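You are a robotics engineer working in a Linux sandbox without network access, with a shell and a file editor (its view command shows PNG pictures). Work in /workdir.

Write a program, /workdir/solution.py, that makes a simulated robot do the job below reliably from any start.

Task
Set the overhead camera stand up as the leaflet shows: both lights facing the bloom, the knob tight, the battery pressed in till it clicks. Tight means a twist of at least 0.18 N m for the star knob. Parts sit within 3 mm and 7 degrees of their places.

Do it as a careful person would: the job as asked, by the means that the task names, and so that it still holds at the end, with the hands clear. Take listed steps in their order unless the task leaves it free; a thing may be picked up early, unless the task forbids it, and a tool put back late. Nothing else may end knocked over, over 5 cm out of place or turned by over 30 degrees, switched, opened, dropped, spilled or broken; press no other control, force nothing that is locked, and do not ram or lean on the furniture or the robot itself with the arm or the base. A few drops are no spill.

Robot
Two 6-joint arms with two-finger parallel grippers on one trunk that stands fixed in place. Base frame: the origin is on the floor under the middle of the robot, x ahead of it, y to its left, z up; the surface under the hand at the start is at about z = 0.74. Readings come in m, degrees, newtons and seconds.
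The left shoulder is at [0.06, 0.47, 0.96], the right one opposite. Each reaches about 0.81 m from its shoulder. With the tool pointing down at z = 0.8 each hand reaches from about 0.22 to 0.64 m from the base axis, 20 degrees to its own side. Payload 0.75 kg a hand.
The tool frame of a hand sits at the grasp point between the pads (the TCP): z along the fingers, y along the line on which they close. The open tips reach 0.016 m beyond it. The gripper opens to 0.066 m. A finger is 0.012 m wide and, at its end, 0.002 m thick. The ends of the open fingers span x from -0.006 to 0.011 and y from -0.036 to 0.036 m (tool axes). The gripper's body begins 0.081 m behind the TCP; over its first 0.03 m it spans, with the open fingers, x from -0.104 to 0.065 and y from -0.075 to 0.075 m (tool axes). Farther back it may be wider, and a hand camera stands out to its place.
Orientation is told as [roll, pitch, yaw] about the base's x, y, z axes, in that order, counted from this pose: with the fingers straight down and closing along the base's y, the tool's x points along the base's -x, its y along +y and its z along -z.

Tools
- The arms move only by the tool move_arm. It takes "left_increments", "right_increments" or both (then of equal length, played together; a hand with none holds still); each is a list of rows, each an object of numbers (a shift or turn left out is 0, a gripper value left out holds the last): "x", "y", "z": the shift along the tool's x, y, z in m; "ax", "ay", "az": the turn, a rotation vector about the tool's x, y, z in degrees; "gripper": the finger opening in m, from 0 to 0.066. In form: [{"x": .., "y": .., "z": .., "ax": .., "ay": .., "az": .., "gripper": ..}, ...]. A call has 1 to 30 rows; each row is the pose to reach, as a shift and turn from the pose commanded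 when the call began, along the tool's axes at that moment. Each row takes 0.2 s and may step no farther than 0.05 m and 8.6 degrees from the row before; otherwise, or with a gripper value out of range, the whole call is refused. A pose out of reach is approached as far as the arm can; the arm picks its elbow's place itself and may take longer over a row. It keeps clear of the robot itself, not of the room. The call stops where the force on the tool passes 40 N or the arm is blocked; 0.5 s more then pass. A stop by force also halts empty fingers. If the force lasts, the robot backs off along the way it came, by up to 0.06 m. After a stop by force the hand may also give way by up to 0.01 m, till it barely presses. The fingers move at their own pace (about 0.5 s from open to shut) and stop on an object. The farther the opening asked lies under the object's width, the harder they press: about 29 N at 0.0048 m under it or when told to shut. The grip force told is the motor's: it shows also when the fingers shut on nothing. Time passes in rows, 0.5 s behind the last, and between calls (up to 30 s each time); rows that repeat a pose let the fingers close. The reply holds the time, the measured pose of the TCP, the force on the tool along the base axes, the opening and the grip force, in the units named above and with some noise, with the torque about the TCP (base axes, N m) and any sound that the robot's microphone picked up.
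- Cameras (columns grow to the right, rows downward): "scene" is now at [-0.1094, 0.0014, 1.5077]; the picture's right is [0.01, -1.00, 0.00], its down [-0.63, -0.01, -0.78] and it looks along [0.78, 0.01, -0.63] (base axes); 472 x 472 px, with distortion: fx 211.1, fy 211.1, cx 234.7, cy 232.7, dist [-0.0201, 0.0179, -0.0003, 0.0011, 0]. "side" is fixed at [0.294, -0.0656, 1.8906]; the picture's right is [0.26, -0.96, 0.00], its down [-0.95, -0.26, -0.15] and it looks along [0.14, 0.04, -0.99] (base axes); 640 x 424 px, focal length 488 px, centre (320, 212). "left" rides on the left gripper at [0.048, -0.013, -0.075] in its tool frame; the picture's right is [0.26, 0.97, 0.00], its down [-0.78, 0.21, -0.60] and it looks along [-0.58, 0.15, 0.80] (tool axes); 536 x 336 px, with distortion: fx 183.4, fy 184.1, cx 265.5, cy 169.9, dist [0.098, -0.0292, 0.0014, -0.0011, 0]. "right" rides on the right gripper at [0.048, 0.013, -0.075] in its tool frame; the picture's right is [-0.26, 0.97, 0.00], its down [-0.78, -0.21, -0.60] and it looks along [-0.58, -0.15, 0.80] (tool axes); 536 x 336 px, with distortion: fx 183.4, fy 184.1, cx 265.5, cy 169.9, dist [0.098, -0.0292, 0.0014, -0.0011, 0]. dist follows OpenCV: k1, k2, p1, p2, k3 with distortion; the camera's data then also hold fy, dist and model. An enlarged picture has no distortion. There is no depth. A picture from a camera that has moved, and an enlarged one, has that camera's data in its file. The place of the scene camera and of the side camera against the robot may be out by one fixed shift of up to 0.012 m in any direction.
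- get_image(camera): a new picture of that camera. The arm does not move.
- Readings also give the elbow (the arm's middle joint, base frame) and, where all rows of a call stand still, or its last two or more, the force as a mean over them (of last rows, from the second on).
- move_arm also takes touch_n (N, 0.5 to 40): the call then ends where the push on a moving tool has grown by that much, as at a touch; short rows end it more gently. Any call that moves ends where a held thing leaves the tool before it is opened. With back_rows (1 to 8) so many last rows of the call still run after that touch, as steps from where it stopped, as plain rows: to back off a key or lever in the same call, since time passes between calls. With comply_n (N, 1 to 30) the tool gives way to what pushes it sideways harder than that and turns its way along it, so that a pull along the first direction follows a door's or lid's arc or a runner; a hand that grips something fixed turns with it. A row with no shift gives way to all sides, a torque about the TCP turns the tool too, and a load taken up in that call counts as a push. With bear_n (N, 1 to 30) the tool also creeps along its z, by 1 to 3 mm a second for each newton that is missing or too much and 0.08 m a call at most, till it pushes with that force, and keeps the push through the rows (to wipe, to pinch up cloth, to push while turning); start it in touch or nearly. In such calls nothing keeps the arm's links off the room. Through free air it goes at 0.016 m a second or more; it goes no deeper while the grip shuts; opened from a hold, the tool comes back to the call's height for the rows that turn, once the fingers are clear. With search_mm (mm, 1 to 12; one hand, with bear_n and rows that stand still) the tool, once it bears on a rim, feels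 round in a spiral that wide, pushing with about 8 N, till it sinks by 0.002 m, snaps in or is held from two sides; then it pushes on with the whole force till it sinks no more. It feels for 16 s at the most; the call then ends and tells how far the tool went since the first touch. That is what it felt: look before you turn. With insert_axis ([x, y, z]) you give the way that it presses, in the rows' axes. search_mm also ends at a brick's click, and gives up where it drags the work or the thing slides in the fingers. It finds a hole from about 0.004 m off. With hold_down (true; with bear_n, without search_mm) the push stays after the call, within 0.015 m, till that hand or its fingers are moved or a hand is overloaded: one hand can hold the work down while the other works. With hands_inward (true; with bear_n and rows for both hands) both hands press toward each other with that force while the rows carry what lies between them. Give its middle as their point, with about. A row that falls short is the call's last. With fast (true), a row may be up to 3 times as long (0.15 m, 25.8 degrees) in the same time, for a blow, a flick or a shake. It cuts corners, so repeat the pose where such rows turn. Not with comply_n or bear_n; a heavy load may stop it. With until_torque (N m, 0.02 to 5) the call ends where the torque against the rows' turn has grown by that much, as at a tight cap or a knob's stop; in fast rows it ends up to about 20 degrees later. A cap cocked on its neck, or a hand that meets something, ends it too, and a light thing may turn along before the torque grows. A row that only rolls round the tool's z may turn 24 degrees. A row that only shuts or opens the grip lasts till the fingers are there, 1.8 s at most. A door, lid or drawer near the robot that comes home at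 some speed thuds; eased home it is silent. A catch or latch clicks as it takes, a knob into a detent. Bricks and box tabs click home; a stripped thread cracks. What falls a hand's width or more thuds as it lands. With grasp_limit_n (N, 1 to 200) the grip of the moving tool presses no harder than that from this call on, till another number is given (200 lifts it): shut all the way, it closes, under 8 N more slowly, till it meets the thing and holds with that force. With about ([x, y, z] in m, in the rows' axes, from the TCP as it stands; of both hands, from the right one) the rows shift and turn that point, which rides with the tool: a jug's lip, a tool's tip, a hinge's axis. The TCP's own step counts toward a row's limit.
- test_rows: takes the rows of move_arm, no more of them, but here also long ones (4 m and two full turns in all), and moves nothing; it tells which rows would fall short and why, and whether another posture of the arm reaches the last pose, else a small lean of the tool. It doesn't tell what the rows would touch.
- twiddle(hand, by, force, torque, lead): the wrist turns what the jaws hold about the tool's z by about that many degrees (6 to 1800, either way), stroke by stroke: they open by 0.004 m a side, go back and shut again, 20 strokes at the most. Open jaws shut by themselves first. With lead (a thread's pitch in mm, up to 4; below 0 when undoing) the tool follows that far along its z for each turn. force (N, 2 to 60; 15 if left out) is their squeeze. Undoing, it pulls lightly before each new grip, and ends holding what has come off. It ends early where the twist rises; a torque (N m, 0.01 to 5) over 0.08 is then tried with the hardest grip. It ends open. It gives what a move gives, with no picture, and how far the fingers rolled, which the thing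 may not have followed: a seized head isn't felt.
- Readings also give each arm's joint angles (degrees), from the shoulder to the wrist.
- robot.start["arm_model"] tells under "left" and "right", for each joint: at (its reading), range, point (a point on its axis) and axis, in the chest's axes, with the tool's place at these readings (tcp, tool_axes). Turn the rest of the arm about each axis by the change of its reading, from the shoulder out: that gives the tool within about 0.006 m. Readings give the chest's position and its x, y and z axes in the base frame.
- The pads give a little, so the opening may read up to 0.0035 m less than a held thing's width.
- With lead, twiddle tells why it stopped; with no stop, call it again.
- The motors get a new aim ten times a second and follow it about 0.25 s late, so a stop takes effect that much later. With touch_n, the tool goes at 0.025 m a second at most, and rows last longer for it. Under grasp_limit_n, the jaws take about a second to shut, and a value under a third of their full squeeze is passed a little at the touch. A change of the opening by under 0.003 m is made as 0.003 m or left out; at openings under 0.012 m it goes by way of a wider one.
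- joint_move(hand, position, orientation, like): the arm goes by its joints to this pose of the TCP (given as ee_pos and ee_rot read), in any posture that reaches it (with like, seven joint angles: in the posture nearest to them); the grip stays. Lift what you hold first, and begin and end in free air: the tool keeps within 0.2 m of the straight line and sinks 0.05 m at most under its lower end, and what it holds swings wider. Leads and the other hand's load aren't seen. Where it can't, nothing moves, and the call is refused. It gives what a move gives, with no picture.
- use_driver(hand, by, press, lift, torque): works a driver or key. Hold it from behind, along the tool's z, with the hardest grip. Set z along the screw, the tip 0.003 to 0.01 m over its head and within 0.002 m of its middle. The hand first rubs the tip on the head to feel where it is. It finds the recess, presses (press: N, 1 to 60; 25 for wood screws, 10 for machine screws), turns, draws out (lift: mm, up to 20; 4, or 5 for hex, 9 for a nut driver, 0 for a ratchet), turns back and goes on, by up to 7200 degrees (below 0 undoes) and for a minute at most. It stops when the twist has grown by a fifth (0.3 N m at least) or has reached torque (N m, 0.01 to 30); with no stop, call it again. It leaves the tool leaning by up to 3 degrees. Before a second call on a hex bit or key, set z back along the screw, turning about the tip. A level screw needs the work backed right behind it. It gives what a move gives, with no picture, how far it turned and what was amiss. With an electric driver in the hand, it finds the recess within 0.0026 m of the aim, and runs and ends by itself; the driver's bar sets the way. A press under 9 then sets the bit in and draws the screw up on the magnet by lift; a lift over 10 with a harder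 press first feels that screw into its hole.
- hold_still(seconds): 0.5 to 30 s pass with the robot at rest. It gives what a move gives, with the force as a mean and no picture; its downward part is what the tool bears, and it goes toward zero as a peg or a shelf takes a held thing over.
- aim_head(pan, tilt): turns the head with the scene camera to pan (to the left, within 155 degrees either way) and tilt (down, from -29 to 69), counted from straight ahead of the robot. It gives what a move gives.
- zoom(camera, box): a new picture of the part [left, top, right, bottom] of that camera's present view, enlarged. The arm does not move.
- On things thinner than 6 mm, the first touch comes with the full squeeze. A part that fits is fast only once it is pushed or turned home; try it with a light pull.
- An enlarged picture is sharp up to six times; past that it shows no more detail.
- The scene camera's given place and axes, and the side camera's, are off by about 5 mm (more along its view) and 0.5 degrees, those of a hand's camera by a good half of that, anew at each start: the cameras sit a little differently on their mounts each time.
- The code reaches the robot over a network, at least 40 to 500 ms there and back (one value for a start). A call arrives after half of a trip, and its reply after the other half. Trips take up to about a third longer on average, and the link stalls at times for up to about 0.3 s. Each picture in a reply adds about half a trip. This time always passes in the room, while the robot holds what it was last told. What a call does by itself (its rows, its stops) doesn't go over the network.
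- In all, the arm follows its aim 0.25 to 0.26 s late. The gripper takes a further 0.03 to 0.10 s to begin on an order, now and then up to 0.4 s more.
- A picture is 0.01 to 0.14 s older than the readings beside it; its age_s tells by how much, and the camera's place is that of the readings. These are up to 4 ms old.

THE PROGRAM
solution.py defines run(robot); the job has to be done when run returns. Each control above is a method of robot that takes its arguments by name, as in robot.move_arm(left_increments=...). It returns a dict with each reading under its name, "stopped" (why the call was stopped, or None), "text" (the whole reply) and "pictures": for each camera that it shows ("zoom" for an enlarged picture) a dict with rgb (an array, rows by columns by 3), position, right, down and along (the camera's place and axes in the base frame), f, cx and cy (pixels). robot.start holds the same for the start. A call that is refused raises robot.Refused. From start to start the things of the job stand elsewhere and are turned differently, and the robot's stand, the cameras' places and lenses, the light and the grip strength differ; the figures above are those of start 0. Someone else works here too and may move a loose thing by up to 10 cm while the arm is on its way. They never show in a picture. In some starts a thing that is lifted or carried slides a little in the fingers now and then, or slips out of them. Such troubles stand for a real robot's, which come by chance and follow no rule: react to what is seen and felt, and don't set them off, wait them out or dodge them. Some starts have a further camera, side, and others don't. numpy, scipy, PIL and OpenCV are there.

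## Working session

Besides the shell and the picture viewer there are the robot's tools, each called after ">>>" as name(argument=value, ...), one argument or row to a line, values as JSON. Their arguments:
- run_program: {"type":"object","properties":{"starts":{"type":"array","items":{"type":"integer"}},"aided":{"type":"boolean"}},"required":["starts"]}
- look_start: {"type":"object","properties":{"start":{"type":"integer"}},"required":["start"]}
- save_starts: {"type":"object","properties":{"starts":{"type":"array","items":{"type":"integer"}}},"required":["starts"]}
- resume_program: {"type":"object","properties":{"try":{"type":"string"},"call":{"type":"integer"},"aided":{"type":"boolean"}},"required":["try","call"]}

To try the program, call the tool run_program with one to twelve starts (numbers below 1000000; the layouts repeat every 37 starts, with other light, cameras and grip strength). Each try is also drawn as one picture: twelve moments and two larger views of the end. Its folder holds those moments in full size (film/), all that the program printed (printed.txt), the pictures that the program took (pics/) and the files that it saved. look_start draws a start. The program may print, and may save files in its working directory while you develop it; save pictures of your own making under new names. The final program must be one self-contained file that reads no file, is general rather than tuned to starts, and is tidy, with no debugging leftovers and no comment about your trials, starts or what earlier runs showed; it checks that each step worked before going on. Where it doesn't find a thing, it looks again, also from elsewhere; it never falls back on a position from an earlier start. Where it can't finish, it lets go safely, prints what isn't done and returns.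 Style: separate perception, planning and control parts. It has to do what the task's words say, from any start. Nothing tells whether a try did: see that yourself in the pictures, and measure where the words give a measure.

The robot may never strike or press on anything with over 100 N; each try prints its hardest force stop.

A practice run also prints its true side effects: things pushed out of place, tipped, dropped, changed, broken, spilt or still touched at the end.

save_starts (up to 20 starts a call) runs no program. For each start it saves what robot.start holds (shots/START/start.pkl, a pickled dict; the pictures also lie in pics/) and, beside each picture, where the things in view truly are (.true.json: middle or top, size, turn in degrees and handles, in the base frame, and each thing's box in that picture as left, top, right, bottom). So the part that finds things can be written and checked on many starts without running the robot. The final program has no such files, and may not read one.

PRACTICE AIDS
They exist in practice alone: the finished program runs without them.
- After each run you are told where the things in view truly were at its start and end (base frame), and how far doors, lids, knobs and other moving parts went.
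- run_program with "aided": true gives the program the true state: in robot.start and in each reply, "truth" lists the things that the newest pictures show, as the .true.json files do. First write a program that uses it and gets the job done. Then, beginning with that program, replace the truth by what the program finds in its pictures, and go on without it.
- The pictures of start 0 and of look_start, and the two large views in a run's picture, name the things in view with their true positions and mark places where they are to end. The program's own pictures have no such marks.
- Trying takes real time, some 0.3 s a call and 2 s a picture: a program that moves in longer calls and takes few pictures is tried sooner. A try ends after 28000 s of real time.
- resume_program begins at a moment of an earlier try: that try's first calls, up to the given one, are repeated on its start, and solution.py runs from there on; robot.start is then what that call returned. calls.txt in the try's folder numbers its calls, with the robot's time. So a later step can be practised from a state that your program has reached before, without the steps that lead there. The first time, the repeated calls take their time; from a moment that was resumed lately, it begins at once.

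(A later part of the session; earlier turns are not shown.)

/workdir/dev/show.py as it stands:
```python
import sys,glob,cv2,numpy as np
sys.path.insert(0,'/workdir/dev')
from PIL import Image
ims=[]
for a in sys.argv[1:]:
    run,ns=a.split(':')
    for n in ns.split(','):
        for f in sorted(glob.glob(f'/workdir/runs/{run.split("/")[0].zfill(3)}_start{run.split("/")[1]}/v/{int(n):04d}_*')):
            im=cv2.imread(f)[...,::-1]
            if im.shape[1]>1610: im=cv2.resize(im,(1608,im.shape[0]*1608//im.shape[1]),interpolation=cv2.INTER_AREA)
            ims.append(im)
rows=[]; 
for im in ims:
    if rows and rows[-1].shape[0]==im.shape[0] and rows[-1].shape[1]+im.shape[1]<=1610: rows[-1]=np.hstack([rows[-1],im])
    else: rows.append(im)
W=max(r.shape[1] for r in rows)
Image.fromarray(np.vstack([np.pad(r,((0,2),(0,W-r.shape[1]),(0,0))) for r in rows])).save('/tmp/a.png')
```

```bash
cd /workdir; cat src/c_kit.py; python3 dev/show.py 53/239:536,562,737,761
```

```text
# ======================================================================================================================
# The kit: each part's shape, where it can be gripped, and where the leaflet puts it (dimensions in mm)
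# ======================================================================================================================

@dataclass
class Pinch:
    """A place for the fingertips: its middle, the line on which they close, the width there, and how far past it they go."""
    point: tuple
    axis: np.ndarray
    width: float
    cost: float = 0.0
    depths: tuple = (6, 1.5)


@dataclass(eq=False)
class Kind:
    """What is known of a sort of part. Its z runs up from its foot as it sits in the finished stand."""
    shape: Shape
    folds: int = 1              # turns about z that leave it the same; 0 for a round part
    rests: tuple = ()           # which of its directions point up as it lies steadily
    pinches: tuple = ()         # one of each set that looks alike
    foot: tuple = (0, 0, 0)     # the point at which it first meets the stand
    entry: float = 0.0          # how far above its place it is then
    squeeze: float = 200        # newtons
    push: float = 5             # newtons that ease it in
    reversible: bool = False    # either end may be up
    screwed: bool = False
    clicks: bool = False

    def twins(self, steps=12):
        """The changes of pose that make no difference."""
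        count = self.folds or steps
        turns = [frame(rz(2 * np.pi * i / count)) for i in range(count)]
        flip = frame(rx(np.pi), self.shape.high[2] * EZ)
        return np.array(turns + [flip @ turn for turn in turns if self.reversible])

    def lies(self):
        """All directions that may point up, steadily or not, leaving out those that look alike."""
        lies, twins = [], self.twins()[:, :3, :3]
        for up in (*self.rests, EZ, -EZ, EY, -EY, EX, -EX):
            if all((twins @ up @ other).max() < 0.95 for other in lies):
                lies.append(up)
        return lies

    def like(self, pose, other):
        """The twin of the pose that is turned most like the other pose."""
        twins = pose @ self.twins(1)
        if not self.folds:
            twins = np.array([twin @ frame(rz(heading(inv(twin) @ other))) for twin in twins])
        return twins[np.einsum('nij,ij->n', twins[:, :3, :3], other[:3, :3]).argmax()]

    def levelled(self, pose):
        """The same pose, but for a round part with its x level."""
        return pose if self.folds else pose @ frame(rz(np.arctan2(-pose[2, 0], pose[2, 1])))

    def gap(self, pose, other):
        """How far apart the part's middles are at two poses, and how far it is turned between them."""
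        pose = self.like(pose, other)
        return norm(apply(pose, self.shape.middle) - apply(other, self.shape.middle)), norm(offset(pose, other)[3:])

    def same(self, pose, other, shift, turn):
        return bool(np.all(np.less(self.gap(pose, other), (shift, turn))))


def with_sockets(shape):
    shape.spacing = 2 * MM
    shape.box((35, 35), (10, 45), 'dark', (0, 65), foot=False).rectangle((21, 21), 45, (0, 65))
    for x in (-96, 96):
        shape.box((23, 31), (10, 26), 'dark', (x, -40), foot=False).rectangle((5, 13), 26, (x, -40))
    return shape.cylinder(6, (10, 16), 'steel', (0, -40), rims=(1,))


def base_kind():
    shape = with_sockets(Shape(4).box((250, 190), (0, 10), 'plate', foot=False))
    pinches = [Pinch((0, 65, 29), axis, 35, depths=(8,)) for axis in (EX, EY)]
    pinches += [Pinch((x, -40, 20), axis, width, 2, (4,)) for x in (-96, 96) for axis, width in ((EX, 23), (EY, 31))]
    return Kind(shape.finish(900), pinches=pinches)


def parts_board_kind():
    shape = Shape(5).box((240, 280), (0, 18), 'board', foot=False)
    shape.spacing = 2.5 * MM
    shape.box((31, 31), (18, 48), 'board', (40, 80), foot=False)
    for place in ((75, -25), (-5, -20)):
        shape.cylinder(5, (18, 26), 'board', place, rims=(1,))
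    return Kind(shape.finish(900))


def gear_board_kind():
    shape = Shape(5).box((230, 260), (0, 18), 'board', foot=False)
    shape.spacing = 2.5 * MM
    shape.box((39, 25), (18, 26), 'board', (25, 0), foot=False).circle(26, 18, (-55, -65)).circle(8, 18, (70, -75))
    return Kind(shape.rectangle((5, 13), 18, (-60, 70)).rectangle((5, 13), 18, (60, 70)).finish(900))


def plinth_kind():
    shape = Shape(2.5).cylinder(56, (0, 20), 'white').circle(5, 20).circle(7, 0)
    pinches = [Pinch((0, 0, 11), EX, 56), Pinch((14, 0, 10), EZ, 20, 0.5)]
    return Kind(shape.finish(), 0, (EZ, -EZ, EY), pinches, entry=6 * MM)


def bloom_kind():
    shape = Shape(0.8).turned([(1, 0), (2.8, 0.1), (4, 1.5), (4, 13)], 'stalk', rims=()).turned([(10, 13), (15, 18)], 'stalk', rims=())
    shape.spacing, shape.ragged = 2 * MM, {'stalk': 0, 'petal': 1.5 * MM}
    shape.turned([(16, 18), (32, 22), (41, 29), (46.5, 40), (26, 47)], 'petal', rims=())
    rests = (-EZ, unit(np.array([0, 1, 0.8])))
    return Kind(shape.finish(), 0, rests, [Pinch((0, 0, 36), EX, 44)], entry=13 * MM, squeeze=13, push=1.5)


def light_kind():
    shape = Shape(1.5).box((4, 12), (0, 14), 'steel').box((14, 20), (14, 18), 'dark')
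    shape.cylinder(8, (18, 54), 'steel', rims=()).soft_box((16, 46), (54, 94), 3, 'dark')
    shape.loop([(8, -20.3, 56.8), (8, 20.3, 56.8), (8, 20.3, 91.2), (8, -20.3, 91.2)])
    shape.patch((7.9, -20.3, 56.8), (8, 20.3, 91.2), 'led')
    pinches = [Pinch((0, 0, z), axis, width, cost) for z, cost in ((66, 0), (80, 0.2)) for axis, width in ((EX, 16), (EY, 46))]
    return Kind(shape.finish(), 1, (EX, -EX, -EZ), pinches + [Pinch((0, 0, 34), axis, 8, 0.8) for axis in (EX, EY)], entry=14 * MM)


def column_kind():
    shape = Shape(3).box((20, 20), (0, 150), 'mirror')
    shape.spacing = 1.5 * MM
    shape.box((12, 12), (150, 161), 'steel', foot=False).cylinder(6, (161, 175), 'steel', rims=(1,))
    pinches = [Pinch((0, 0, z), EX, 20, cost, (6,)) for z, cost in ((60, 0), (80, 0.4), (115, 1.5), (30, 3), (138, 3))]
    return Kind(shape.finish(), 4, (EX,), pinches, entry=35 * MM)


def boom_kind():
    shape = Shape(3).box((48, 205), (0, 12), 'blue')
    shape.spacing = 2 * MM
    for y in (-98.3, -56.7):
        shape.box((48, 4), (12, 18), 'blue', (0, y), foot=False)
    for z in (0, 12):
        shape.circle(25, z, (0, -77.5)).rectangle((13, 13), z, (0, 27.5))
    shape.circle(7, 12, (0, -24.5)).cylinder(7, (12, 28), 'steel', (0, 83.5), rims=(1,))
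    pinches = [Pinch((0, y, 7), EX, 48, abs(y - 18) / 25, (5, 2)) for y in (18, 5, -12, 38, -38, 62)]
    return Kind(shape.finish(700), 1, (EZ,), pinches, (0, 27.5 * MM, 0), entry=11 * MM)


def knob_kind():
    shape = Shape(1.5).cylinder(24, (0, 12), 'red', rims=(0,)).lobed(6, 0.8, ((15.65, 13), (15.65, 24), (14.05, 27)), 'red')
    pinches = [Pinch((0, 0, 19), EY, 30.5, depths=(4, 0)), Pinch((0, 0, 19), EX, 32.5, 0.6, (4, 0)), Pinch((0, 0, 6), EX, 24, 0.5)]
    pinches += [Pinch((6, 0, 13.5), EZ, 27, 2, (4,))]
    return Kind(shape.finish(), 6, (EZ, -EZ, EY), pinches, entry=13 * MM, screwed=True)


def weight_kind():
    shape = Shape(2).cylinder(36.5, (0, 20), 'brass').circle(8, 0).circle(8, 20)
    pinches = [Pinch((0, 0, 10), EX, 36.5, depths=(5, 1.5)), Pinch((0, 10, 10), EZ, 20, 0.5)]
    return Kind(shape.finish(), 0, (EZ,), pinches, entry=16 * MM, reversible=True)


def camera_kind():
    shape = Shape(2).box((52, 36), (14, 46), 'white').cylinder(24, (0, 14), 'dark').rectangle((29, 15), 46)
    for y in (-18, 18):
        shape.loop([(-20.2, y, 18), (20.2, y, 18), (20.2, y, 42), (-20.2, y, 42)])
        shape.patch((-20.2, y - 0.1, 18), (20.2, y + 0.1, 42), 'dark')
    shape.patch((-14.5, -7.5, 45.9), (14.5, 7.5, 46), 'hollow')
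    pinches = [Pinch((0, 0, z), axis, width, cost) for z, cost in ((30, 0), (37, 0.2)) for axis, width in ((EX, 52), (EY, 36))]
    return Kind(shape.finish(), 2, (EZ, -EZ, EX, EY), pinches + [Pinch((0, 0, 23), EZ, 46, 2)], entry=14 * MM)


def battery_kind():
    shape = Shape(1.5).box((28, 14), (0, 25), 'teal').box((28, 14), (25, 31), 'dark', foot=False)
    pinches = [Pinch((0, 0, z), axis, width, cost) for z, cost in ((25, 0), (18, 0), (8, 1)) for axis, width in ((EX, 28), (EY, 14))]
    pinches += [Pinch((x, 0, 15.5), EZ, 31, 1 + x / 10) for x in (0, 6)]
    return Kind(shape.finish(), 2, (EZ, -EZ, EX, EY), pinches, entry=16 * MM, clicks=True)


def microphone_kind():
    shape = Shape(1.5).turned([(4, 0), (6, 2), (6, 10)], 'steel', rims=(0,)).cylinder(14, (10, 32), 'dark', rims=(0,))
    shape.turned([(18, 32), (21, 34), (21, 53), (17, 57), (8, 60)], 'dark')
    pinches = [Pinch((0, 0, 21), EX, 14, 0.2), Pinch((0, 0, 42), EX, 21), Pinch((0, 0, 30), EZ, 60, 6, (5, 3))]
    return Kind(shape.finish(), 0, (EY,), pinches, entry=10 * MM)


KINDS = {'base': base_kind(), 'parts board': parts_board_kind(), 'gear board': gear_board_kind(),
         'plinth': plinth_kind(), 'bloom': bloom_kind(), 'light': light_kind(), 'column': column_kind(),
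         'boom': boom_kind(), 'knob': knob_kind(), 'counterweight': weight_kind(), 'camera': camera_kind(),
         'battery': battery_kind(), 'microphone': microphone_kind()}
SLABS = ('base', 'parts board', 'gear board')
BOARDS, BOARD_HEIGHT = SLABS[1:], 18 * MM
SOCKETS = with_sockets(Shape()).finish(200)
SOCKET, BOOM_HOLE, TENON = np.array([0, 65, 25]) * MM, np.array([0, 27.5, 6]) * MM, 156 * MM    # middles, in base, boom and column

# The leaflet's steps in order: the part, what it goes on, and its place there. The lights' faces are on their +x.
LEAFLET = (('plinth', 'base', at(0, -40, 10)),
           ('bloom', 'plinth', at(0, 0, 7)),
           ('light', 'base', at(96, -40, 12, turn=np.pi)),
           ('light', 'base', at(-96, -40, 12)),
           ('column', 'base', at(0, 65, 10)),
           ('boom', 'column', at(0, -27.5, 150)),
           ('knob', 'column', at(0, 0, 162)),
           ('counterweight', 'boom', at(0, 83.5, 12)),
           ('camera', 'boom', at(0, -77.5, -2)),
           ('battery', 'camera', at(0, 0, 30)),
           ('microphone', 'boom', at(0, -24.5, 2)))

# The holders on the boards, in which parts may stand.
HOLDERS = {'plinth': [('parts board', at(75, -100, 18))],
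           'bloom': [('parts board', at(-10, -100, 5))],
           'column': [('parts board', at(40, 80, 18))],
           'counterweight': [('parts board', at(75, -25, 18))],
           'knob': [('parts board', at(-5, -20, 18))],
           'light': [('gear board', at(x, 70, 4, turn=turn)) for x in (-60, 60) for turn in (0, np.pi)],
           'camera': [('gear board', at(-55, -65, 4, turn=turn)) for turn in np.arange(12) * np.pi / 12],
           'battery': [('gear board', at(25, 0, 18))],
           'microphone': [('gear board', at(70, -75, 8))]}


@dataclass(eq=False)
class Thing:
    name: str
    pose: np.ndarray = None     # None while it is not known where it is
    parent: 'Thing' = None      # what it sits on, once it is fitted
    examined: bool = False      # whether its pose comes from a close look
    mirages: tuple = ()         # places where it seemed to be but was not

    @property
    def kind(self):
        return KINDS[self.name]

    @property
    def shape(self):
        return self.kind.shape

    @property
    def middle(self):
        return apply(self.pose, self.shape.middle)


@dataclass(eq=False)
class Step:
    """One of the leaflet's steps."""
    name: str
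    parent: Thing
    place: np.ndarray
    part: Thing = None          # the part that has been fitted
    done: bool = False

    @property
    def kind(self):
        return KINDS[self.name]

    @property
    def target(self):
        return self.parent.pose @ self.place

    @property
    def mouth(self):
        """Where the part's foot goes in."""
        return apply(self.target, self.kind.foot + self.kind.entry * EZ)

    def miss(self, pose):
        """Where the foot of the part at this pose is from its place, along the axes of that."""
        foot = np.array(self.kind.foot, float)
        return (apply(pose, foot) - apply(self.kind.like(self.target, pose), foot)) @ self.target[:3, :3]

    def astray(self, pose):
        """How far from the middle of the mouth the axis of the part at this pose passes."""
        foot = apply(self.kind.like(pose, self.target), np.array(self.kind.foot, float))
        return norm(np.cross(self.mouth - foot, pose[:3, 2]))

    def entered(self, pose):
        """Whether the foot of the part at this pose has passed the mouth."""
        depth = self.kind.entry - self.miss(pose)[2]
        return depth > 2.5 * MM and self.astray(pose) < 2 * MM + 0.4 * depth

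    def seats(self, pose):
        """Whether the part at this pose is in its place; a screwed one only has to sit on its thread."""
        kind = self.kind
        turn = angle(pose[:3, 2], self.target[:3, 2]) if kind.screwed else kind.gap(pose, self.target)[1]
        return (self.astray(pose) < 5 * MM and self.miss(pose)[2] < (11 if kind.screwed else 3) * MM
                and turn < (15 if kind.shape.ragged else 9) * DEG)

    def assign(self, part):
        """Notes that a part is on, or with None, that it is off again."""
        if self.part:
            self.part.parent, self.part.examined, self.done = None, False, False
        self.part = part
        if part:
            part.parent = self.parent
```

View /tmp/a.png

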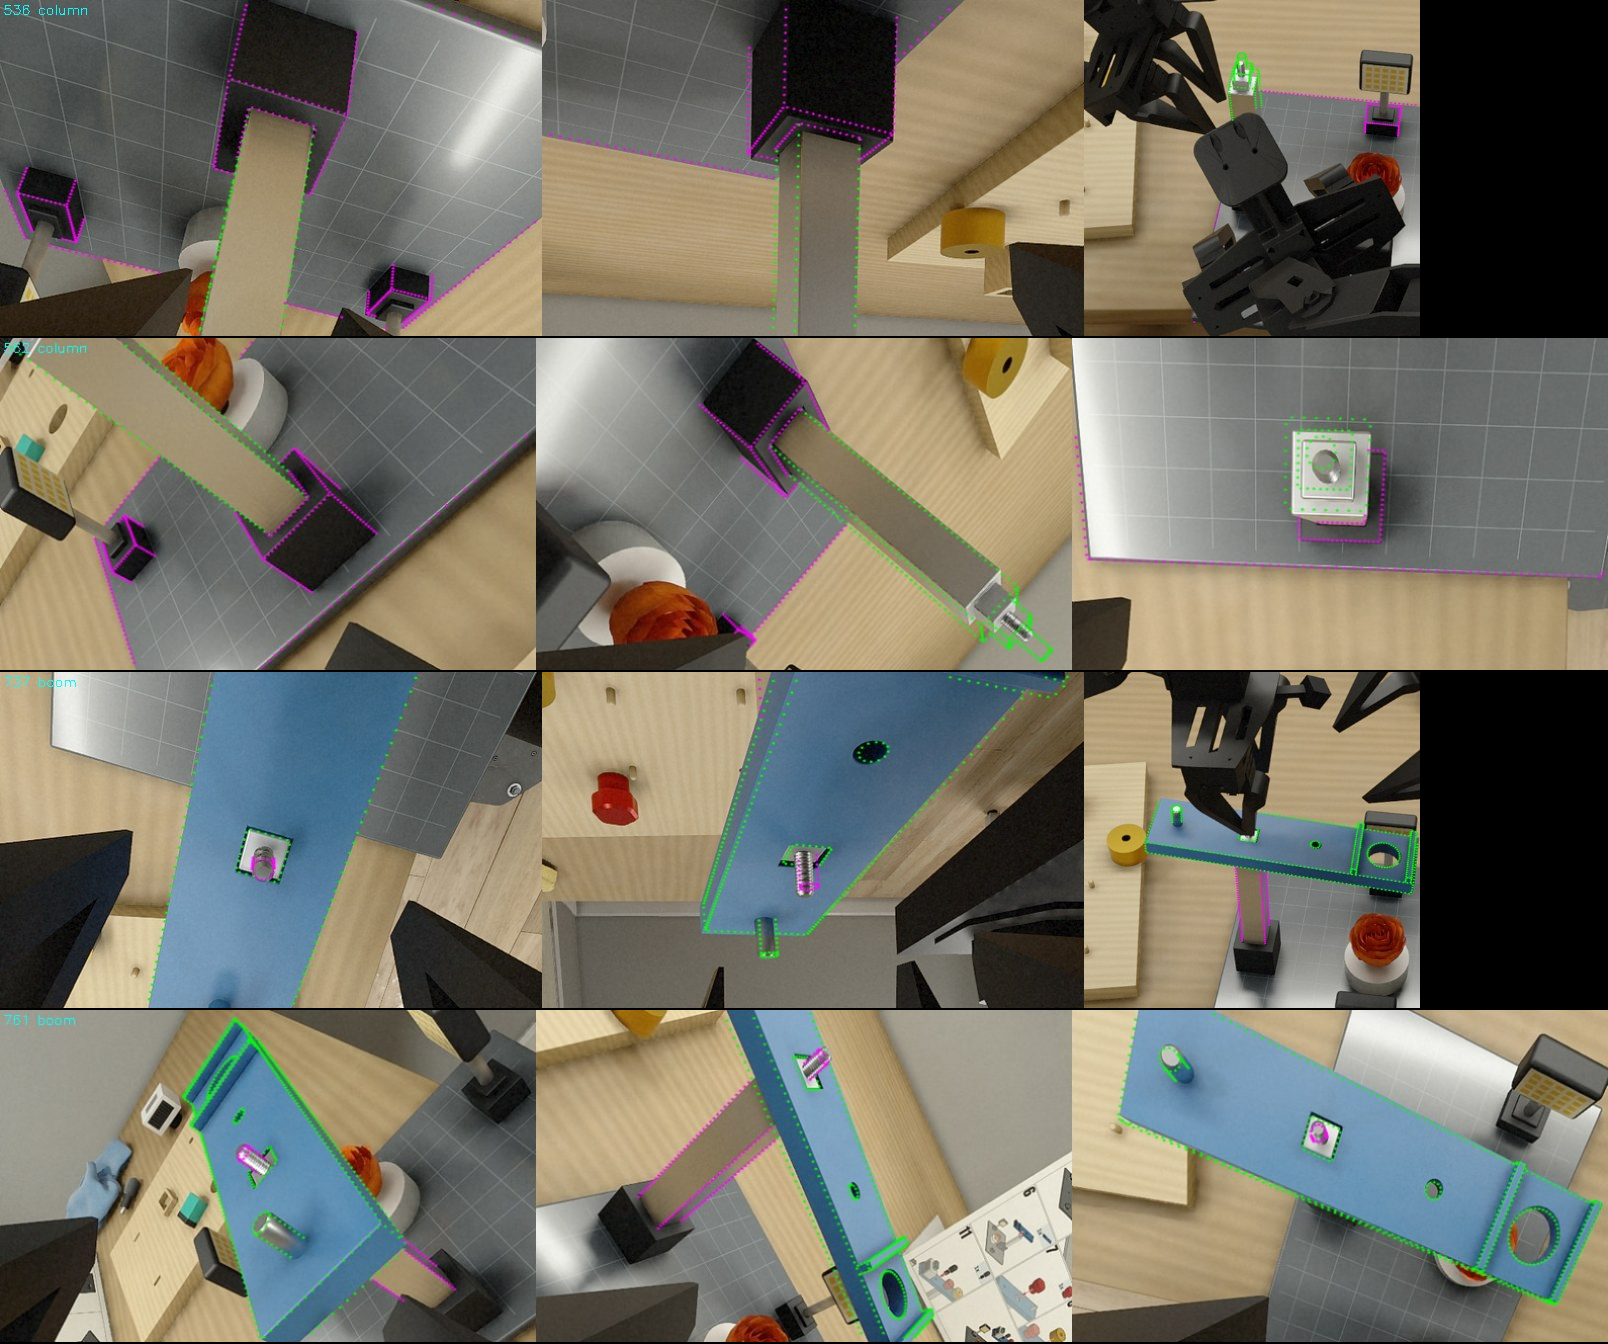

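```bash
cd /workdir; cat src/i_eyes.py src/d_vision.py
```

```text
# ======================================================================================================================
# Perception: taking pictures, and keeping the bench up to date with them
# ======================================================================================================================

class Eyes:
    """The head's camera and the two on the hands."""

    ZOOM = 6

    def __init__(self, robot, arms, bench):
        self.robot, self.arms, self.bench = robot, arms, bench
        self.lenses = {hand: View.of(robot.start['pictures'][hand]) for hand in HANDS}
        self.scene_error = np.zeros(6)

    def aim_head(self, pan=0):
        self.robot.aim_head(pan=pan, tilt=50)
        self.lenses['scene'] = View.of(self.robot.get_image(camera='scene')['pictures']['scene'])

    def _lens(self, camera):
        lens, arm = copy.copy(self.lenses[camera]), self.arms.get(camera)
        lens.pose = arm.chain.camera(arm.q) if arm else nudged(lens.pose, self.scene_error)
        return lens

    def _zoom(self, camera, centre, factor):
        half = self.lenses[camera].size / factor / 2
        centre = np.clip(centre, half, self.lenses[camera].size - half)
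        view = View.of(self.robot.zoom(camera=camera, box=np.r_[centre - half, centre + half].tolist())['pictures']['zoom'])
        view.pose = self._lens(camera).pose
        return self._with_arms(view, camera)

    def _with_arms(self, view, camera):
        bodies = []
        for hand, arm in self.arms.items():
            own = [(hand_with(arm.gap, fingers_only=True), arm.pose)]
            bodies += own if hand == camera else arm.chain.bodies(arm.q, arm.gap) + [arm.chain.upper_arm(arm.q)]
        view.blockers = [(shape, inv(view.pose) @ pose) for shape, pose in bodies]
        return view

    def look(self, camera, point, span, doubt=1.0):
        """An enlarged view that shows about span metres around a point."""
        lens = self._lens(camera)
        factor = lens.size.min() * max(lens.local(point)[2], 0.02) ** 2 / norm(point - lens.eye) / lens.f / span
        view = self._zoom(camera, lens.project(point), np.clip(factor, 1.2, self.ZOOM))
        view.doubt = doubt
        return view

    def overview(self):
        """The whole table, put together from enlarged tiles."""
        lens = self._lens('scene')
        pixels = lens.project(np.array([[x, y, z] for x, z in ((0.18, TABLE), (0.78, TABLE), (0.66, 0.95)) for y in (-0.72, 0.66)]))
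        tile = lens.size[0] / self.ZOOM
        spans = zip(np.maximum(pixels.min(0), 0) + tile / 2, np.minimum(pixels.max(0), lens.size) - tile / 2)
        centres = itertools.product(*(np.linspace(low, high, int((high - low) / (tile - 7)) + 2) for low, high in spans))
        return self._with_arms(mosaic([self._zoom('scene', np.array(centre), self.ZOOM) for centre in centres]), 'scene')

    def sight_slab(self, calibration, camera, slab):
        """Measures a slab's pose as one camera sees it, for the calibration."""
        view = self.look(camera, slab.middle, 0.3 if camera in HANDS else 0.34, doubt=0)
        trials = [(trial, fit_edges([trial], [guess(slab, 15 * MM, 4 * DEG)], self.bench.bodies([slab]), widths)[0])
                  for trial in (view, caught(view, slab.shape, slab.pose)) for widths in ((7, 4, 2.5, 1.5), (3, 2, 1.5))]
        view, fit = max(trials, key=lambda trial: trial[1].support * trial[1].count)
        if fit.support > 0.5 and fit.count > 80:
            calibration.add(camera, self.arms[camera].q if camera in HANDS else self.lenses[camera].pose, slab.name, view, fit)
            self.scene_error = calibration.scene_error

    def refit(self, views, guesses, widths, focus=None):
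        """Fits things, given with their guesses, to the views and notes their poses. If the first of them fits badly, it is
        sought nearby by its colours. Says whether they show."""
        (thing, first), *rest = guesses.items()
        covers, others = [(entry.shape, entry.pose) for _, entry in rest], self.bench.bodies(guesses)
        evidence = Evidence(views[:2], thing, thing.middle, self.bench, covers=covers)

        def fitted(pose):
            fits = fit_edges(views, [replace(first, pose=pose), *(entry for _, entry in rest)], others, widths, focus)
            return evidence.merit(fits[0]), fits

        merit, fits = fitted(first.pose)
        if merit < 0.2 or fits[0].support < 0.6:
            poses = climb(lambda poses: (poses, evidence.scores(poses, 2)), np.tile(first.pose, (4, 1, 1)), thing.shape.middle,
                          (6 * MM,) * 3, (0.15,) * 3, 12, 16, 0.15)[0]
            better, other_fits = max(map(fitted, poses), key=lambda outcome: outcome[0])
            if better > merit + 0.15:
                merit, fits = better, other_fits
        if thing.shape.ragged:
            merit, fits = fitted(find_stalk(views, fits[0].pose, covers + others))
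        sparse_but_sure = fits[0].count >= 30 and fits[0].support + evidence.scores(fits[0].pose[None])[0] > 0.55
        supports = [fits[0].support + 0.1 * (merit > 0.4)] + [fit.support for fit in fits[1:]]
        if merit < 0.05 and not sparse_but_sure or min(supports) < 0.45:
            return False
        for thing, fit in reversed(list(zip(guesses, fits))):
            self.bench.shift(thing, fit.pose)
        for arm in self.arms.values():
            arm.carry(arm.load)
        return True

    def watch(self, arm, thing):
        """Corrects a thing's pose by one hand's camera alone, and says whether it still shows about where it was."""
        view, before = self.look(arm.hand, thing.middle, 2 * thing.shape.radius + 0.03, doubt=0), thing.pose
        shown = self.refit([view], {thing: guess(thing, 2 * MM, 2 * DEG)}, (12, 6, 3, 1.5))
        return shown and thing.kind.same(before, thing.pose, 8 * MM, (30 if thing.shape.ragged else 8) * DEG)

    def in_hand(self, arm, doubt=1.0):
        """A guess for the part in the fingers, which mostly slides along them and pivots between them."""
        shift, turn = ((2, 1, 2), (5, 5, 5)) if arm.load.shape.ragged else np.array([(2, 0.5, 2), (1.5, 5, 1.5)]) * doubt
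        return guess(arm.load, np.array(shift) * MM, np.array(turn) * DEG, apply(arm.pose, FINGERTIP), arm.pose[:3, :3])

    def measure_load(self, arm):
        """Finds how the part sits in the fingers, and says whether it shows."""
        part = arm.load
        views = [self.look(camera, part.middle, 2 * part.shape.radius + 0.03, camera != arm.hand) for camera in (arm.hand, 'scene')]
        return self.refit(views, {part: self.in_hand(arm)}, (14, 7, 3, 1.5))

    def joint_views(self, step, part, cameras, own=None, span=0.1):
        """Views of where a part meets what it goes on. They are all brought into line with that of the own camera."""
        centre = (step.mouth + 2 * apply(part.pose, np.array(part.kind.foot)) + part.middle) / 4
        return [self.look(camera, centre, span, camera != own) for camera in cameras]

    def follow_rocking(self, thing, views):
        """Finds from a thing on the column, or from the column itself, which way that leans in its socket."""
        base, column = self.bench['base'], self.bench['column']
        socket, axes = apply(base.pose, SOCKET), base.pose[:3, :3]
        entry, fits = guess(thing, 0.6 * MM, 1.5 * DEG, socket), []
        for lean in np.array([0 * EX, EX, -EX, EY, -EY]) * 2 * DEG:
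            start = frame(rot(axes @ lean), socket) @ moved(thing.pose, -socket)
            fits += fit_edges(views, [replace(entry, pose=start)], self.bench.bodies([thing]), (6, 3, 1.5))
            if fits[0].support > 0.88:
                break
        best = max(fits, key=lambda fit: fit.support - 0.03 * (fit is not fits[0]))
        self.bench.shift(column, best.pose @ inv(thing.pose) @ column.pose)

    def align_column(self):
        """Places the column by the loose boom, which shows far better: it runs from its socket through the boom's hole."""
        column, boom = self.bench['column'], self.bench['boom']
        hole = apply(boom.pose, BOOM_HOLE)
        axes = swing(column.pose[:3, 2], unit(hole - apply(self.bench['base'].pose, SOCKET))) @ column.pose[:3, :3]
        height = TENON + 24 * MM * angle(boom.pose[:3, 2], axes[:, 2])      # a boom that sags rides up on the column's shoulder
        column.pose = frame(axes, hole - height * axes[:, 2])

    def measure_joint(self, step, part, views, first=False):
        """Finds how a part, held or let go, stands to what it goes on; says whether both show."""
        column, mark = self.bench['column'], self.bench['boom'] if step.kind.screwed else step.parent
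        if mark in [column, *self.bench.riders(column)]:
            self.follow_rocking(mark, views)
        holder = next((arm for arm in self.arms.values() if arm.load is part), None)
        tilt = 0.25 if mark.name == 'base' else 1.5
        guesses = {part: self.in_hand(holder, 1 if first else 0.6) if holder else guess(part, 3 * MM, 3 * DEG),
                   mark: guess(mark, (2 if first else 0.8) * MM, np.array([tilt, tilt, 1.5]) * DEG * (1 if first else 0.4), step.mouth)}
        shown = self.refit(views, guesses, (10, 5, 2.5, 1.5), step.mouth)
        if step.kind.screwed:
            self.align_column()
        return shown


# ======================================================================================================================
# Perception: fitting shapes to the edges in pictures
# ======================================================================================================================

class Palette:
    """Tells the kit's colours apart by redness, blueness and brightness: logarithms, counted from the table's wood."""

    USUAL_WOOD = np.array([0.17, -0.35, 4.9], np.float32)
    SOFTNESS = (0.06, 0.06, 0.2)
    RANGES = {'wood': ((-0.12, 0.2), (-0.22, 0.16), (-1.2, 0.8)),
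              'plate': ((-0.33, -0.07), (0.2, 0.48), (-0.8, 1.0)),
              'white': ((-0.33, -0.04), (0.16, 0.48), (-0.65, 1.5)),
              'hollow': ((-0.33, -0.02), (0.12, 0.48), (-3, 0.1)),
              'steel': ((-0.33, 0.0), (0.12, 0.5), (-1.0, 1.5)),
              'dark': ((-0.36, 0.12), (0.05, 0.5), (-5, -0.45)),
              'blue': ((-3, -0.33), (0.42, 3), (-3, 1.5)),
              'teal': ((-3, -0.4), (-0.3, 0.38), (-3, 1.5)),
              'red': ((0.55, 3), (-0.32, 0.6), (-4, 1.5)),
              'petal': ((0.5, 3), (-3, -0.14), (-4, 1.5)),
              'stalk': ((-3, -0.35), (-3, -0.1), (-4, 1.5)),
              'brass': ((-0.2, 0.58), (-3, -0.42), (-2, 1.5)),
              'led': ((-0.25, 0.3), (-3, -0.12), (-1.0, 1.5))}

    def __init__(self, rgb):
        red, green, blue = cv2.split(np.log(cv2.GaussianBlur(rgb.astype(np.float32), (0, 0), 1) + 8))
        tones = np.dstack([red - green, blue - green, green])
        sample = tones[::5, ::5].reshape(-1, 3)
        wooden = sample[(np.abs(sample - self.USUAL_WOOD) < (0.15, 0.2, 1.0)).all(1)]
        self.tones = tones - np.median(np.vstack([wooden, np.tile(self.USUAL_WOOD, (200, 1))]), axis=0)
        self.layers = {}

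    def __getitem__(self, colour):
        """How much each pixel looks like that colour, from 0 to 1."""
        if colour not in self.layers:
            layer = np.ones(self.tones.shape[:2], np.float32)
            for tone, (low, high), soft in zip(cv2.split(self.tones), self.RANGES[colour], self.SOFTNESS):
                layer *= ramp(np.minimum(tone - low, high - tone), -soft, soft)
            self.layers[colour] = np.maximum(layer, 0.8 * self['red']) if colour == 'petal' else layer
        return self.layers[colour]


class View:
    """An undistorted picture and the pose of the camera that took it."""

    def __init__(self, rgb, f, cx, cy, pose):
        self.rgb, self.f, self.centre, self.pose = rgb, f, np.array([cx, cy]) - 0.5, pose
        self.size = np.array(rgb.shape[1::-1])
        self.smooth = cv2.GaussianBlur(np.sqrt(rgb.astype(np.float32) + 12) * 16, (0, 0), 0.8)
        self.blockers = []      # (shape, pose) pairs, in the camera's frame, of the robot's parts that are in view
        self.doubt = 1.0        # how far its pose may be off, in multiples of the usual

    @classmethod
    def of(cls, picture):
        axes = np.stack([picture['right'], picture['down'], picture['along']], 1)
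        pose = frame(Rotation.from_matrix(axes).as_matrix(), picture['position'])
        return cls(picture['rgb'], picture['f'], picture['cx'], picture['cy'], pose)

    @property
    def eye(self):
        return self.pose[:3, 3]

    def palette(self):
        return Palette(self.rgb)

    def local(self, points):
        return (points - self.eye) @ self.pose[:3, :3]

    def project(self, points):
        p = self.local(points)
        return self.centre + self.f * p[..., :2] / np.maximum(p[..., 2:], 1e-3)

    def ray(self, pixels):
        flat = (np.asarray(pixels, float) - self.centre) / self.f
        return np.concatenate([flat, np.ones_like(flat[..., :1])], -1) @ self.pose[:3, :3].T

    def on_level(self, pixels, z):
        ray = self.ray(pixels)
        return self.eye + ray * ((z - self.eye[2]) / np.minimum(ray[..., 2], -1e-6))[..., None]

    def inside(self, pixels, margin=0):
        return ((pixels >= margin) & (pixels <= self.size - 1 - margin)).all(-1)

    def hidden(self, points, others):
        """Which points are covered by the (shape, pose) pairs in others or by what rides with the camera."""
        return hidden_by(self._with_blockers(others), self.eye, points)

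    def silhouette(self, others):
        """Which pixels show one of the (shape, pose) pairs or what rides with the camera."""
        mask = np.zeros(self.rgb.shape[:2], np.uint8)
        for shape, pose in self._with_blockers(others):
            for solid in shape.solids:
                corners = apply(pose, solid.corners)
                corners = corners[self.local(corners)[:, 2] > 0.01]
                if len(corners) > 2:
                    cv2.fillConvexPoly(mask, cv2.convexHull(self.project(corners).round().astype(np.int32)), 1)
        return mask > 0

    def _with_blockers(self, others):
        return list(others) + [(shape, self.pose @ pose) for shape, pose in self.blockers]


def mosaic(tiles):
    """One view out of enlargements that were taken from the same place."""
    f = tiles[0].f
    corners = np.array([(corner - tile.centre) * f / tile.f for tile in tiles for corner in (0, tile.size - 1)])
    centre, size = -corners.min(0), np.ptp(corners, axis=0).astype(int)
    total = np.zeros((size[1], size[0], 4), np.float32)
    for tile in tiles:
        scale = f / tile.f
        weight = np.outer(*(np.bartlett(n + 2)[1:-1] ** 2 for n in tile.size[::-1]))[..., None]
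        layers = np.dstack([tile.rgb * weight, weight]).astype(np.float32)
        total += cv2.warpAffine(layers, np.c_[scale * np.eye(2), centre - scale * tile.centre], tuple(size.tolist()))
    rgb = total[..., :3] / np.maximum(total[..., 3:], 1e-20)
    return View(rgb.round().astype(np.uint8), f, *(centre + 0.5), tiles[0].pose)


class EdgeMatch:
    """The visible edges of a shape in one view, each with the steps in colour found across it within some reach."""

    def __init__(self, view, shape, pose, others, reach):
        self.view = view
        points, tangents = shape.edges(apply(inv(pose), view.eye))
        world = apply(pose, points)
        pixels = view.project(world)
        along = view.project(world + tangents @ pose[:3, :3].T * 1e-4) - pixels
        depth = view.local(world)[:, 2]
        keep = view.inside(pixels, 3) & (depth > 0.02) & (norm(along, axis=1) * depth > 0.25e-4 * view.f)
        keep[keep] = ~view.hidden(world[keep], [(shape, pose)] + list(others))
        self.points, self.pixels, along = points[keep], pixels[keep], unit(along[keep])
        self.across = along @ [[0, 1], [-1, 0]]
        self.steps, self.strengths = np.zeros((2, len(self.points), 1))
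        self.leeway = np.zeros(len(self.points))
        if len(self.points) and shape.ragged:
            solids = [shape.solids[i] for i in np.argmin([solid.distance(self.points) for solid in shape.solids], axis=0)]
            inward = view.project(apply(pose, np.array([solid.middle for solid in solids]))) - self.pixels
            self.across *= np.where((inward * self.across).sum(1, keepdims=True) < 0, -1, 1)
            self.leeway = np.array([shape.ragged[solid.colour] for solid in solids]) * view.f / depth[keep]
            stencil = cv2.GaussianBlur(np.max([view.palette[colour] for colour in shape.ragged], axis=0), (0, 0), 0.8)
            self._choose(30 * np.maximum(self._changes(stencil, along, reach + 2.5 * self.leeway.max()), 0))
        elif len(self.points):
            change = self._changes(view.smooth, along, reach)
            grey = change.mean(2)
            self._choose(np.sqrt(grey ** 2 + 3 * ((change - grey[..., None]) ** 2).sum(2)))

    def _changes(self, image, along, reach):
        """How the image changes, pixel by pixel, across each edge point."""
        places, profile = np.arange(-np.ceil(reach) - 2, np.ceil(reach) + 3), 0
        for side in (-2, 0, 2):
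            grid = (self.pixels + side * along)[:, None] + places[:, None] * self.across[:, None]
            profile = profile + cv2.remap(image, grid.astype(np.float32), None, cv2.INTER_LINEAR, borderMode=cv2.BORDER_REPLICATE) / 3
        return (profile[:, 2:] - profile[:, :-2]) / 2

    def _choose(self, slope, candidates=4):
        left, mid, right = slope[:, :-2], slope[:, 1:-1], slope[:, 2:]
        peaks = np.where((mid > left) & (mid >= right), mid, 0)
        fine = np.arange(mid.shape[1]) - mid.shape[1] // 2 + np.clip((right - left) / (2 * np.maximum(2 * mid - left - right, 1e-6)), -0.5, 0.5)
        best = np.argsort(-peaks, axis=1)[:, :candidates]
        self.steps = np.take_along_axis(fine, best, 1)
        self.strengths = np.clip((np.take_along_axis(peaks, best, 1) - 1.2) / 5, 0, 1)

    def residuals(self, pose, width):
        """Distances in pixels to the likeliest step for each edge point, and how far each is to be trusted."""
        now = ((self.view.project(apply(pose, self.points)) - self.pixels) * self.across).sum(1)
        errors = self.steps - now[:, None]
        trust = self.strengths * np.exp(-0.5 * (errors / (width + self.leeway[:, None])) ** 2)
        best = trust.argmax(1)[:, None]
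        return np.take_along_axis(errors, best, 1)[:, 0], np.take_along_axis(trust, best, 1)[:, 0]

    def jacobian(self, pose, pivot):
        """How the edge points move across their edges as the shape is shifted, and turned about the pivot."""
        world = apply(pose, self.points)
        p = self.view.local(world)
        gradient = np.c_[self.across, -(self.across * p[:, :2]).sum(1) / p[:, 2]] * self.view.f / p[:, 2:]
        gradient = gradient @ self.view.pose[:3, :3].T
        return np.c_[gradient, np.cross(world - pivot, gradient)]


def spread(shift, turn):
    """The information matrix of a pose known to within these standard deviations."""
    return np.diag(1 / np.r_[np.broadcast_to(shift, 3), np.broadcast_to(turn, 3)] ** 2)


def shifted_to(information, lever):
    """The information on a pose, restated for turns about a point that lies off the old pivot by minus the lever."""
    change = np.eye(6)
    change[:3, 3:] = np.cross(lever, np.eye(3))
    return change.T @ information @ change


@dataclass
class Fit:
    """A shape at a pose. Before fitting, information tells how well that is known; after it, what the edges told."""
    shape: Shape
    pose: np.ndarray
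    information: np.ndarray = field(default_factory=lambda: spread(20 * MM, 20 * DEG))
    support: float = 0.0        # the share of its visible edges that were found
    count: int = 0


def guess(thing, shift, turn, about=None, axes=np.eye(3)):
    """A thing at its present pose, which may be off by so much along the axes and about a point, by default its middle."""
    change = block_diag(axes, axes)
    lever = (thing.middle if about is None else about) - thing.pose[:3, 3]
    return Fit(thing.shape, thing.pose, shifted_to(change @ spread(shift, turn) @ change.T, lever))


def fit_edges(views, guesses, others=(), widths=(6, 3, 1.5), focus=None):
    """Pulls shapes onto the edges in the views, each of which may shift by its doubt; edges near a focus count most."""
    views, poses, count = [copy.copy(view) for view in views], [entry.pose for entry in guesses], len(guesses)
    pivot = apply(poses[0], guesses[0].shape.middle) if focus is None else focus
    priors = [entry.information for entry in guesses]
    priors += [spread(1.2 * MM, 0.3 * DEG) / (view.doubt ** 2 + 1e-6) for view in views]
    prior, drift = block_diag(*priors), np.zeros((len(priors), 6))
    for width in widths:
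        bodies = [(entry.shape, pose) for entry, pose in zip(guesses, poses)]
        matches = [(i, count + j, EdgeMatch(view, *body, bodies[:i] + bodies[i + 1:] + list(others), 2.5 * width))
                   for i, body in enumerate(bodies) for j, view in enumerate(views)]
        matches = [entry for entry in matches if len(entry[2].points)]
        for _ in range(4):
            information, pull, trusts = np.zeros_like(prior), -prior @ drift.ravel(), [[] for _ in guesses]
            for i, j, match in matches:
                errors, trust = match.residuals(poses[i], width)
                trusts[i].extend(trust)
                if focus is not None:
                    trust = trust / (1 + (norm(apply(poses[i], match.points) - focus, axis=1) / 0.04) ** 2)
                J = np.hstack([match.jacobian(poses[i], poses[i][:3, 3]), -match.jacobian(poses[i], pivot)])
                weighted, index = J.T * trust / (1 + width + 2 * match.leeway) ** 2, np.r_[6 * i:6 * i + 6, 6 * j:6 * j + 6]
                information[np.ix_(index, index)] += weighted @ J
                pull[index] += weighted @ errors
            steps = np.linalg.solve(information + prior, pull).reshape(-1, 6)
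            drift += steps
            poses = [nudged(pose, step) for pose, step in zip(poses, steps)]
            for view, step in zip(views, steps[count:]):
                view.pose = frame(rot(step[3:]), pivot + step[:3]) @ moved(view.pose, -pivot)
    return [Fit(entry.shape, pose, information[6 * i:6 * i + 6, 6 * i:6 * i + 6], sum(trust) / max(len(trust), 1), len(trust))
            for i, (entry, pose, trust) in enumerate(zip(guesses, poses, trusts))]


def caught(view, shape, pose, reach=9 * DEG):
    """The view, turned about its eye so that a shape falls on the strongest edges within reach of where it should be."""
    slopes = [cv2.Sobel(view.smooth, -1, *axis) / 8 for axis in ((1, 0), (0, 1))]
    layers = np.array([cv2.GaussianBlur(np.minimum(norm(slopes[0] * np.cos(a) + slopes[1] * np.sin(a), axis=2), 10)
                                        .astype(np.float32), (0, 0), 2) for a in np.arange(8) * np.pi / 8])
    layers = np.pad(layers - layers.mean(0), ((0, 0), (1, 1), (1, 1)))
    steps = np.arange(-reach * view.f, reach * view.f, 3)
    shifts, found = np.array(list(itertools.product(steps, steps))), []
    for roll in np.arange(-6, 7, 2) * DEG:
        trial = copy.copy(view)
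        trial.pose = frame(rot(roll * unit(pose[:3, 3] - view.eye)) @ view.pose[:3, :3], view.eye)
        match = EdgeMatch(trial, shape, pose, (), 1)
        if len(match.points):
            layer = np.round(np.arctan2(match.across[:, 1], match.across[:, 0]) * 8 / np.pi).astype(int) % 8
            places = (np.clip(pixel + shifts + 1.5, 0, view.size + 1).astype(int) for pixel in match.pixels)
            scores = sum(layers[i, place[:, 1], place[:, 0]] for i, place in zip(layer, places)) / len(layer)
            middle = match.pixels.mean(0)
            turn = swing(trial.ray(middle + shifts[scores.argmax()]), trial.ray(middle))
            trial.pose = frame(turn @ trial.pose[:3, :3], view.eye)
            found.append((scores.max(), trial))
    return max(found, key=lambda entry: entry[0], default=(0, view))[1]
```

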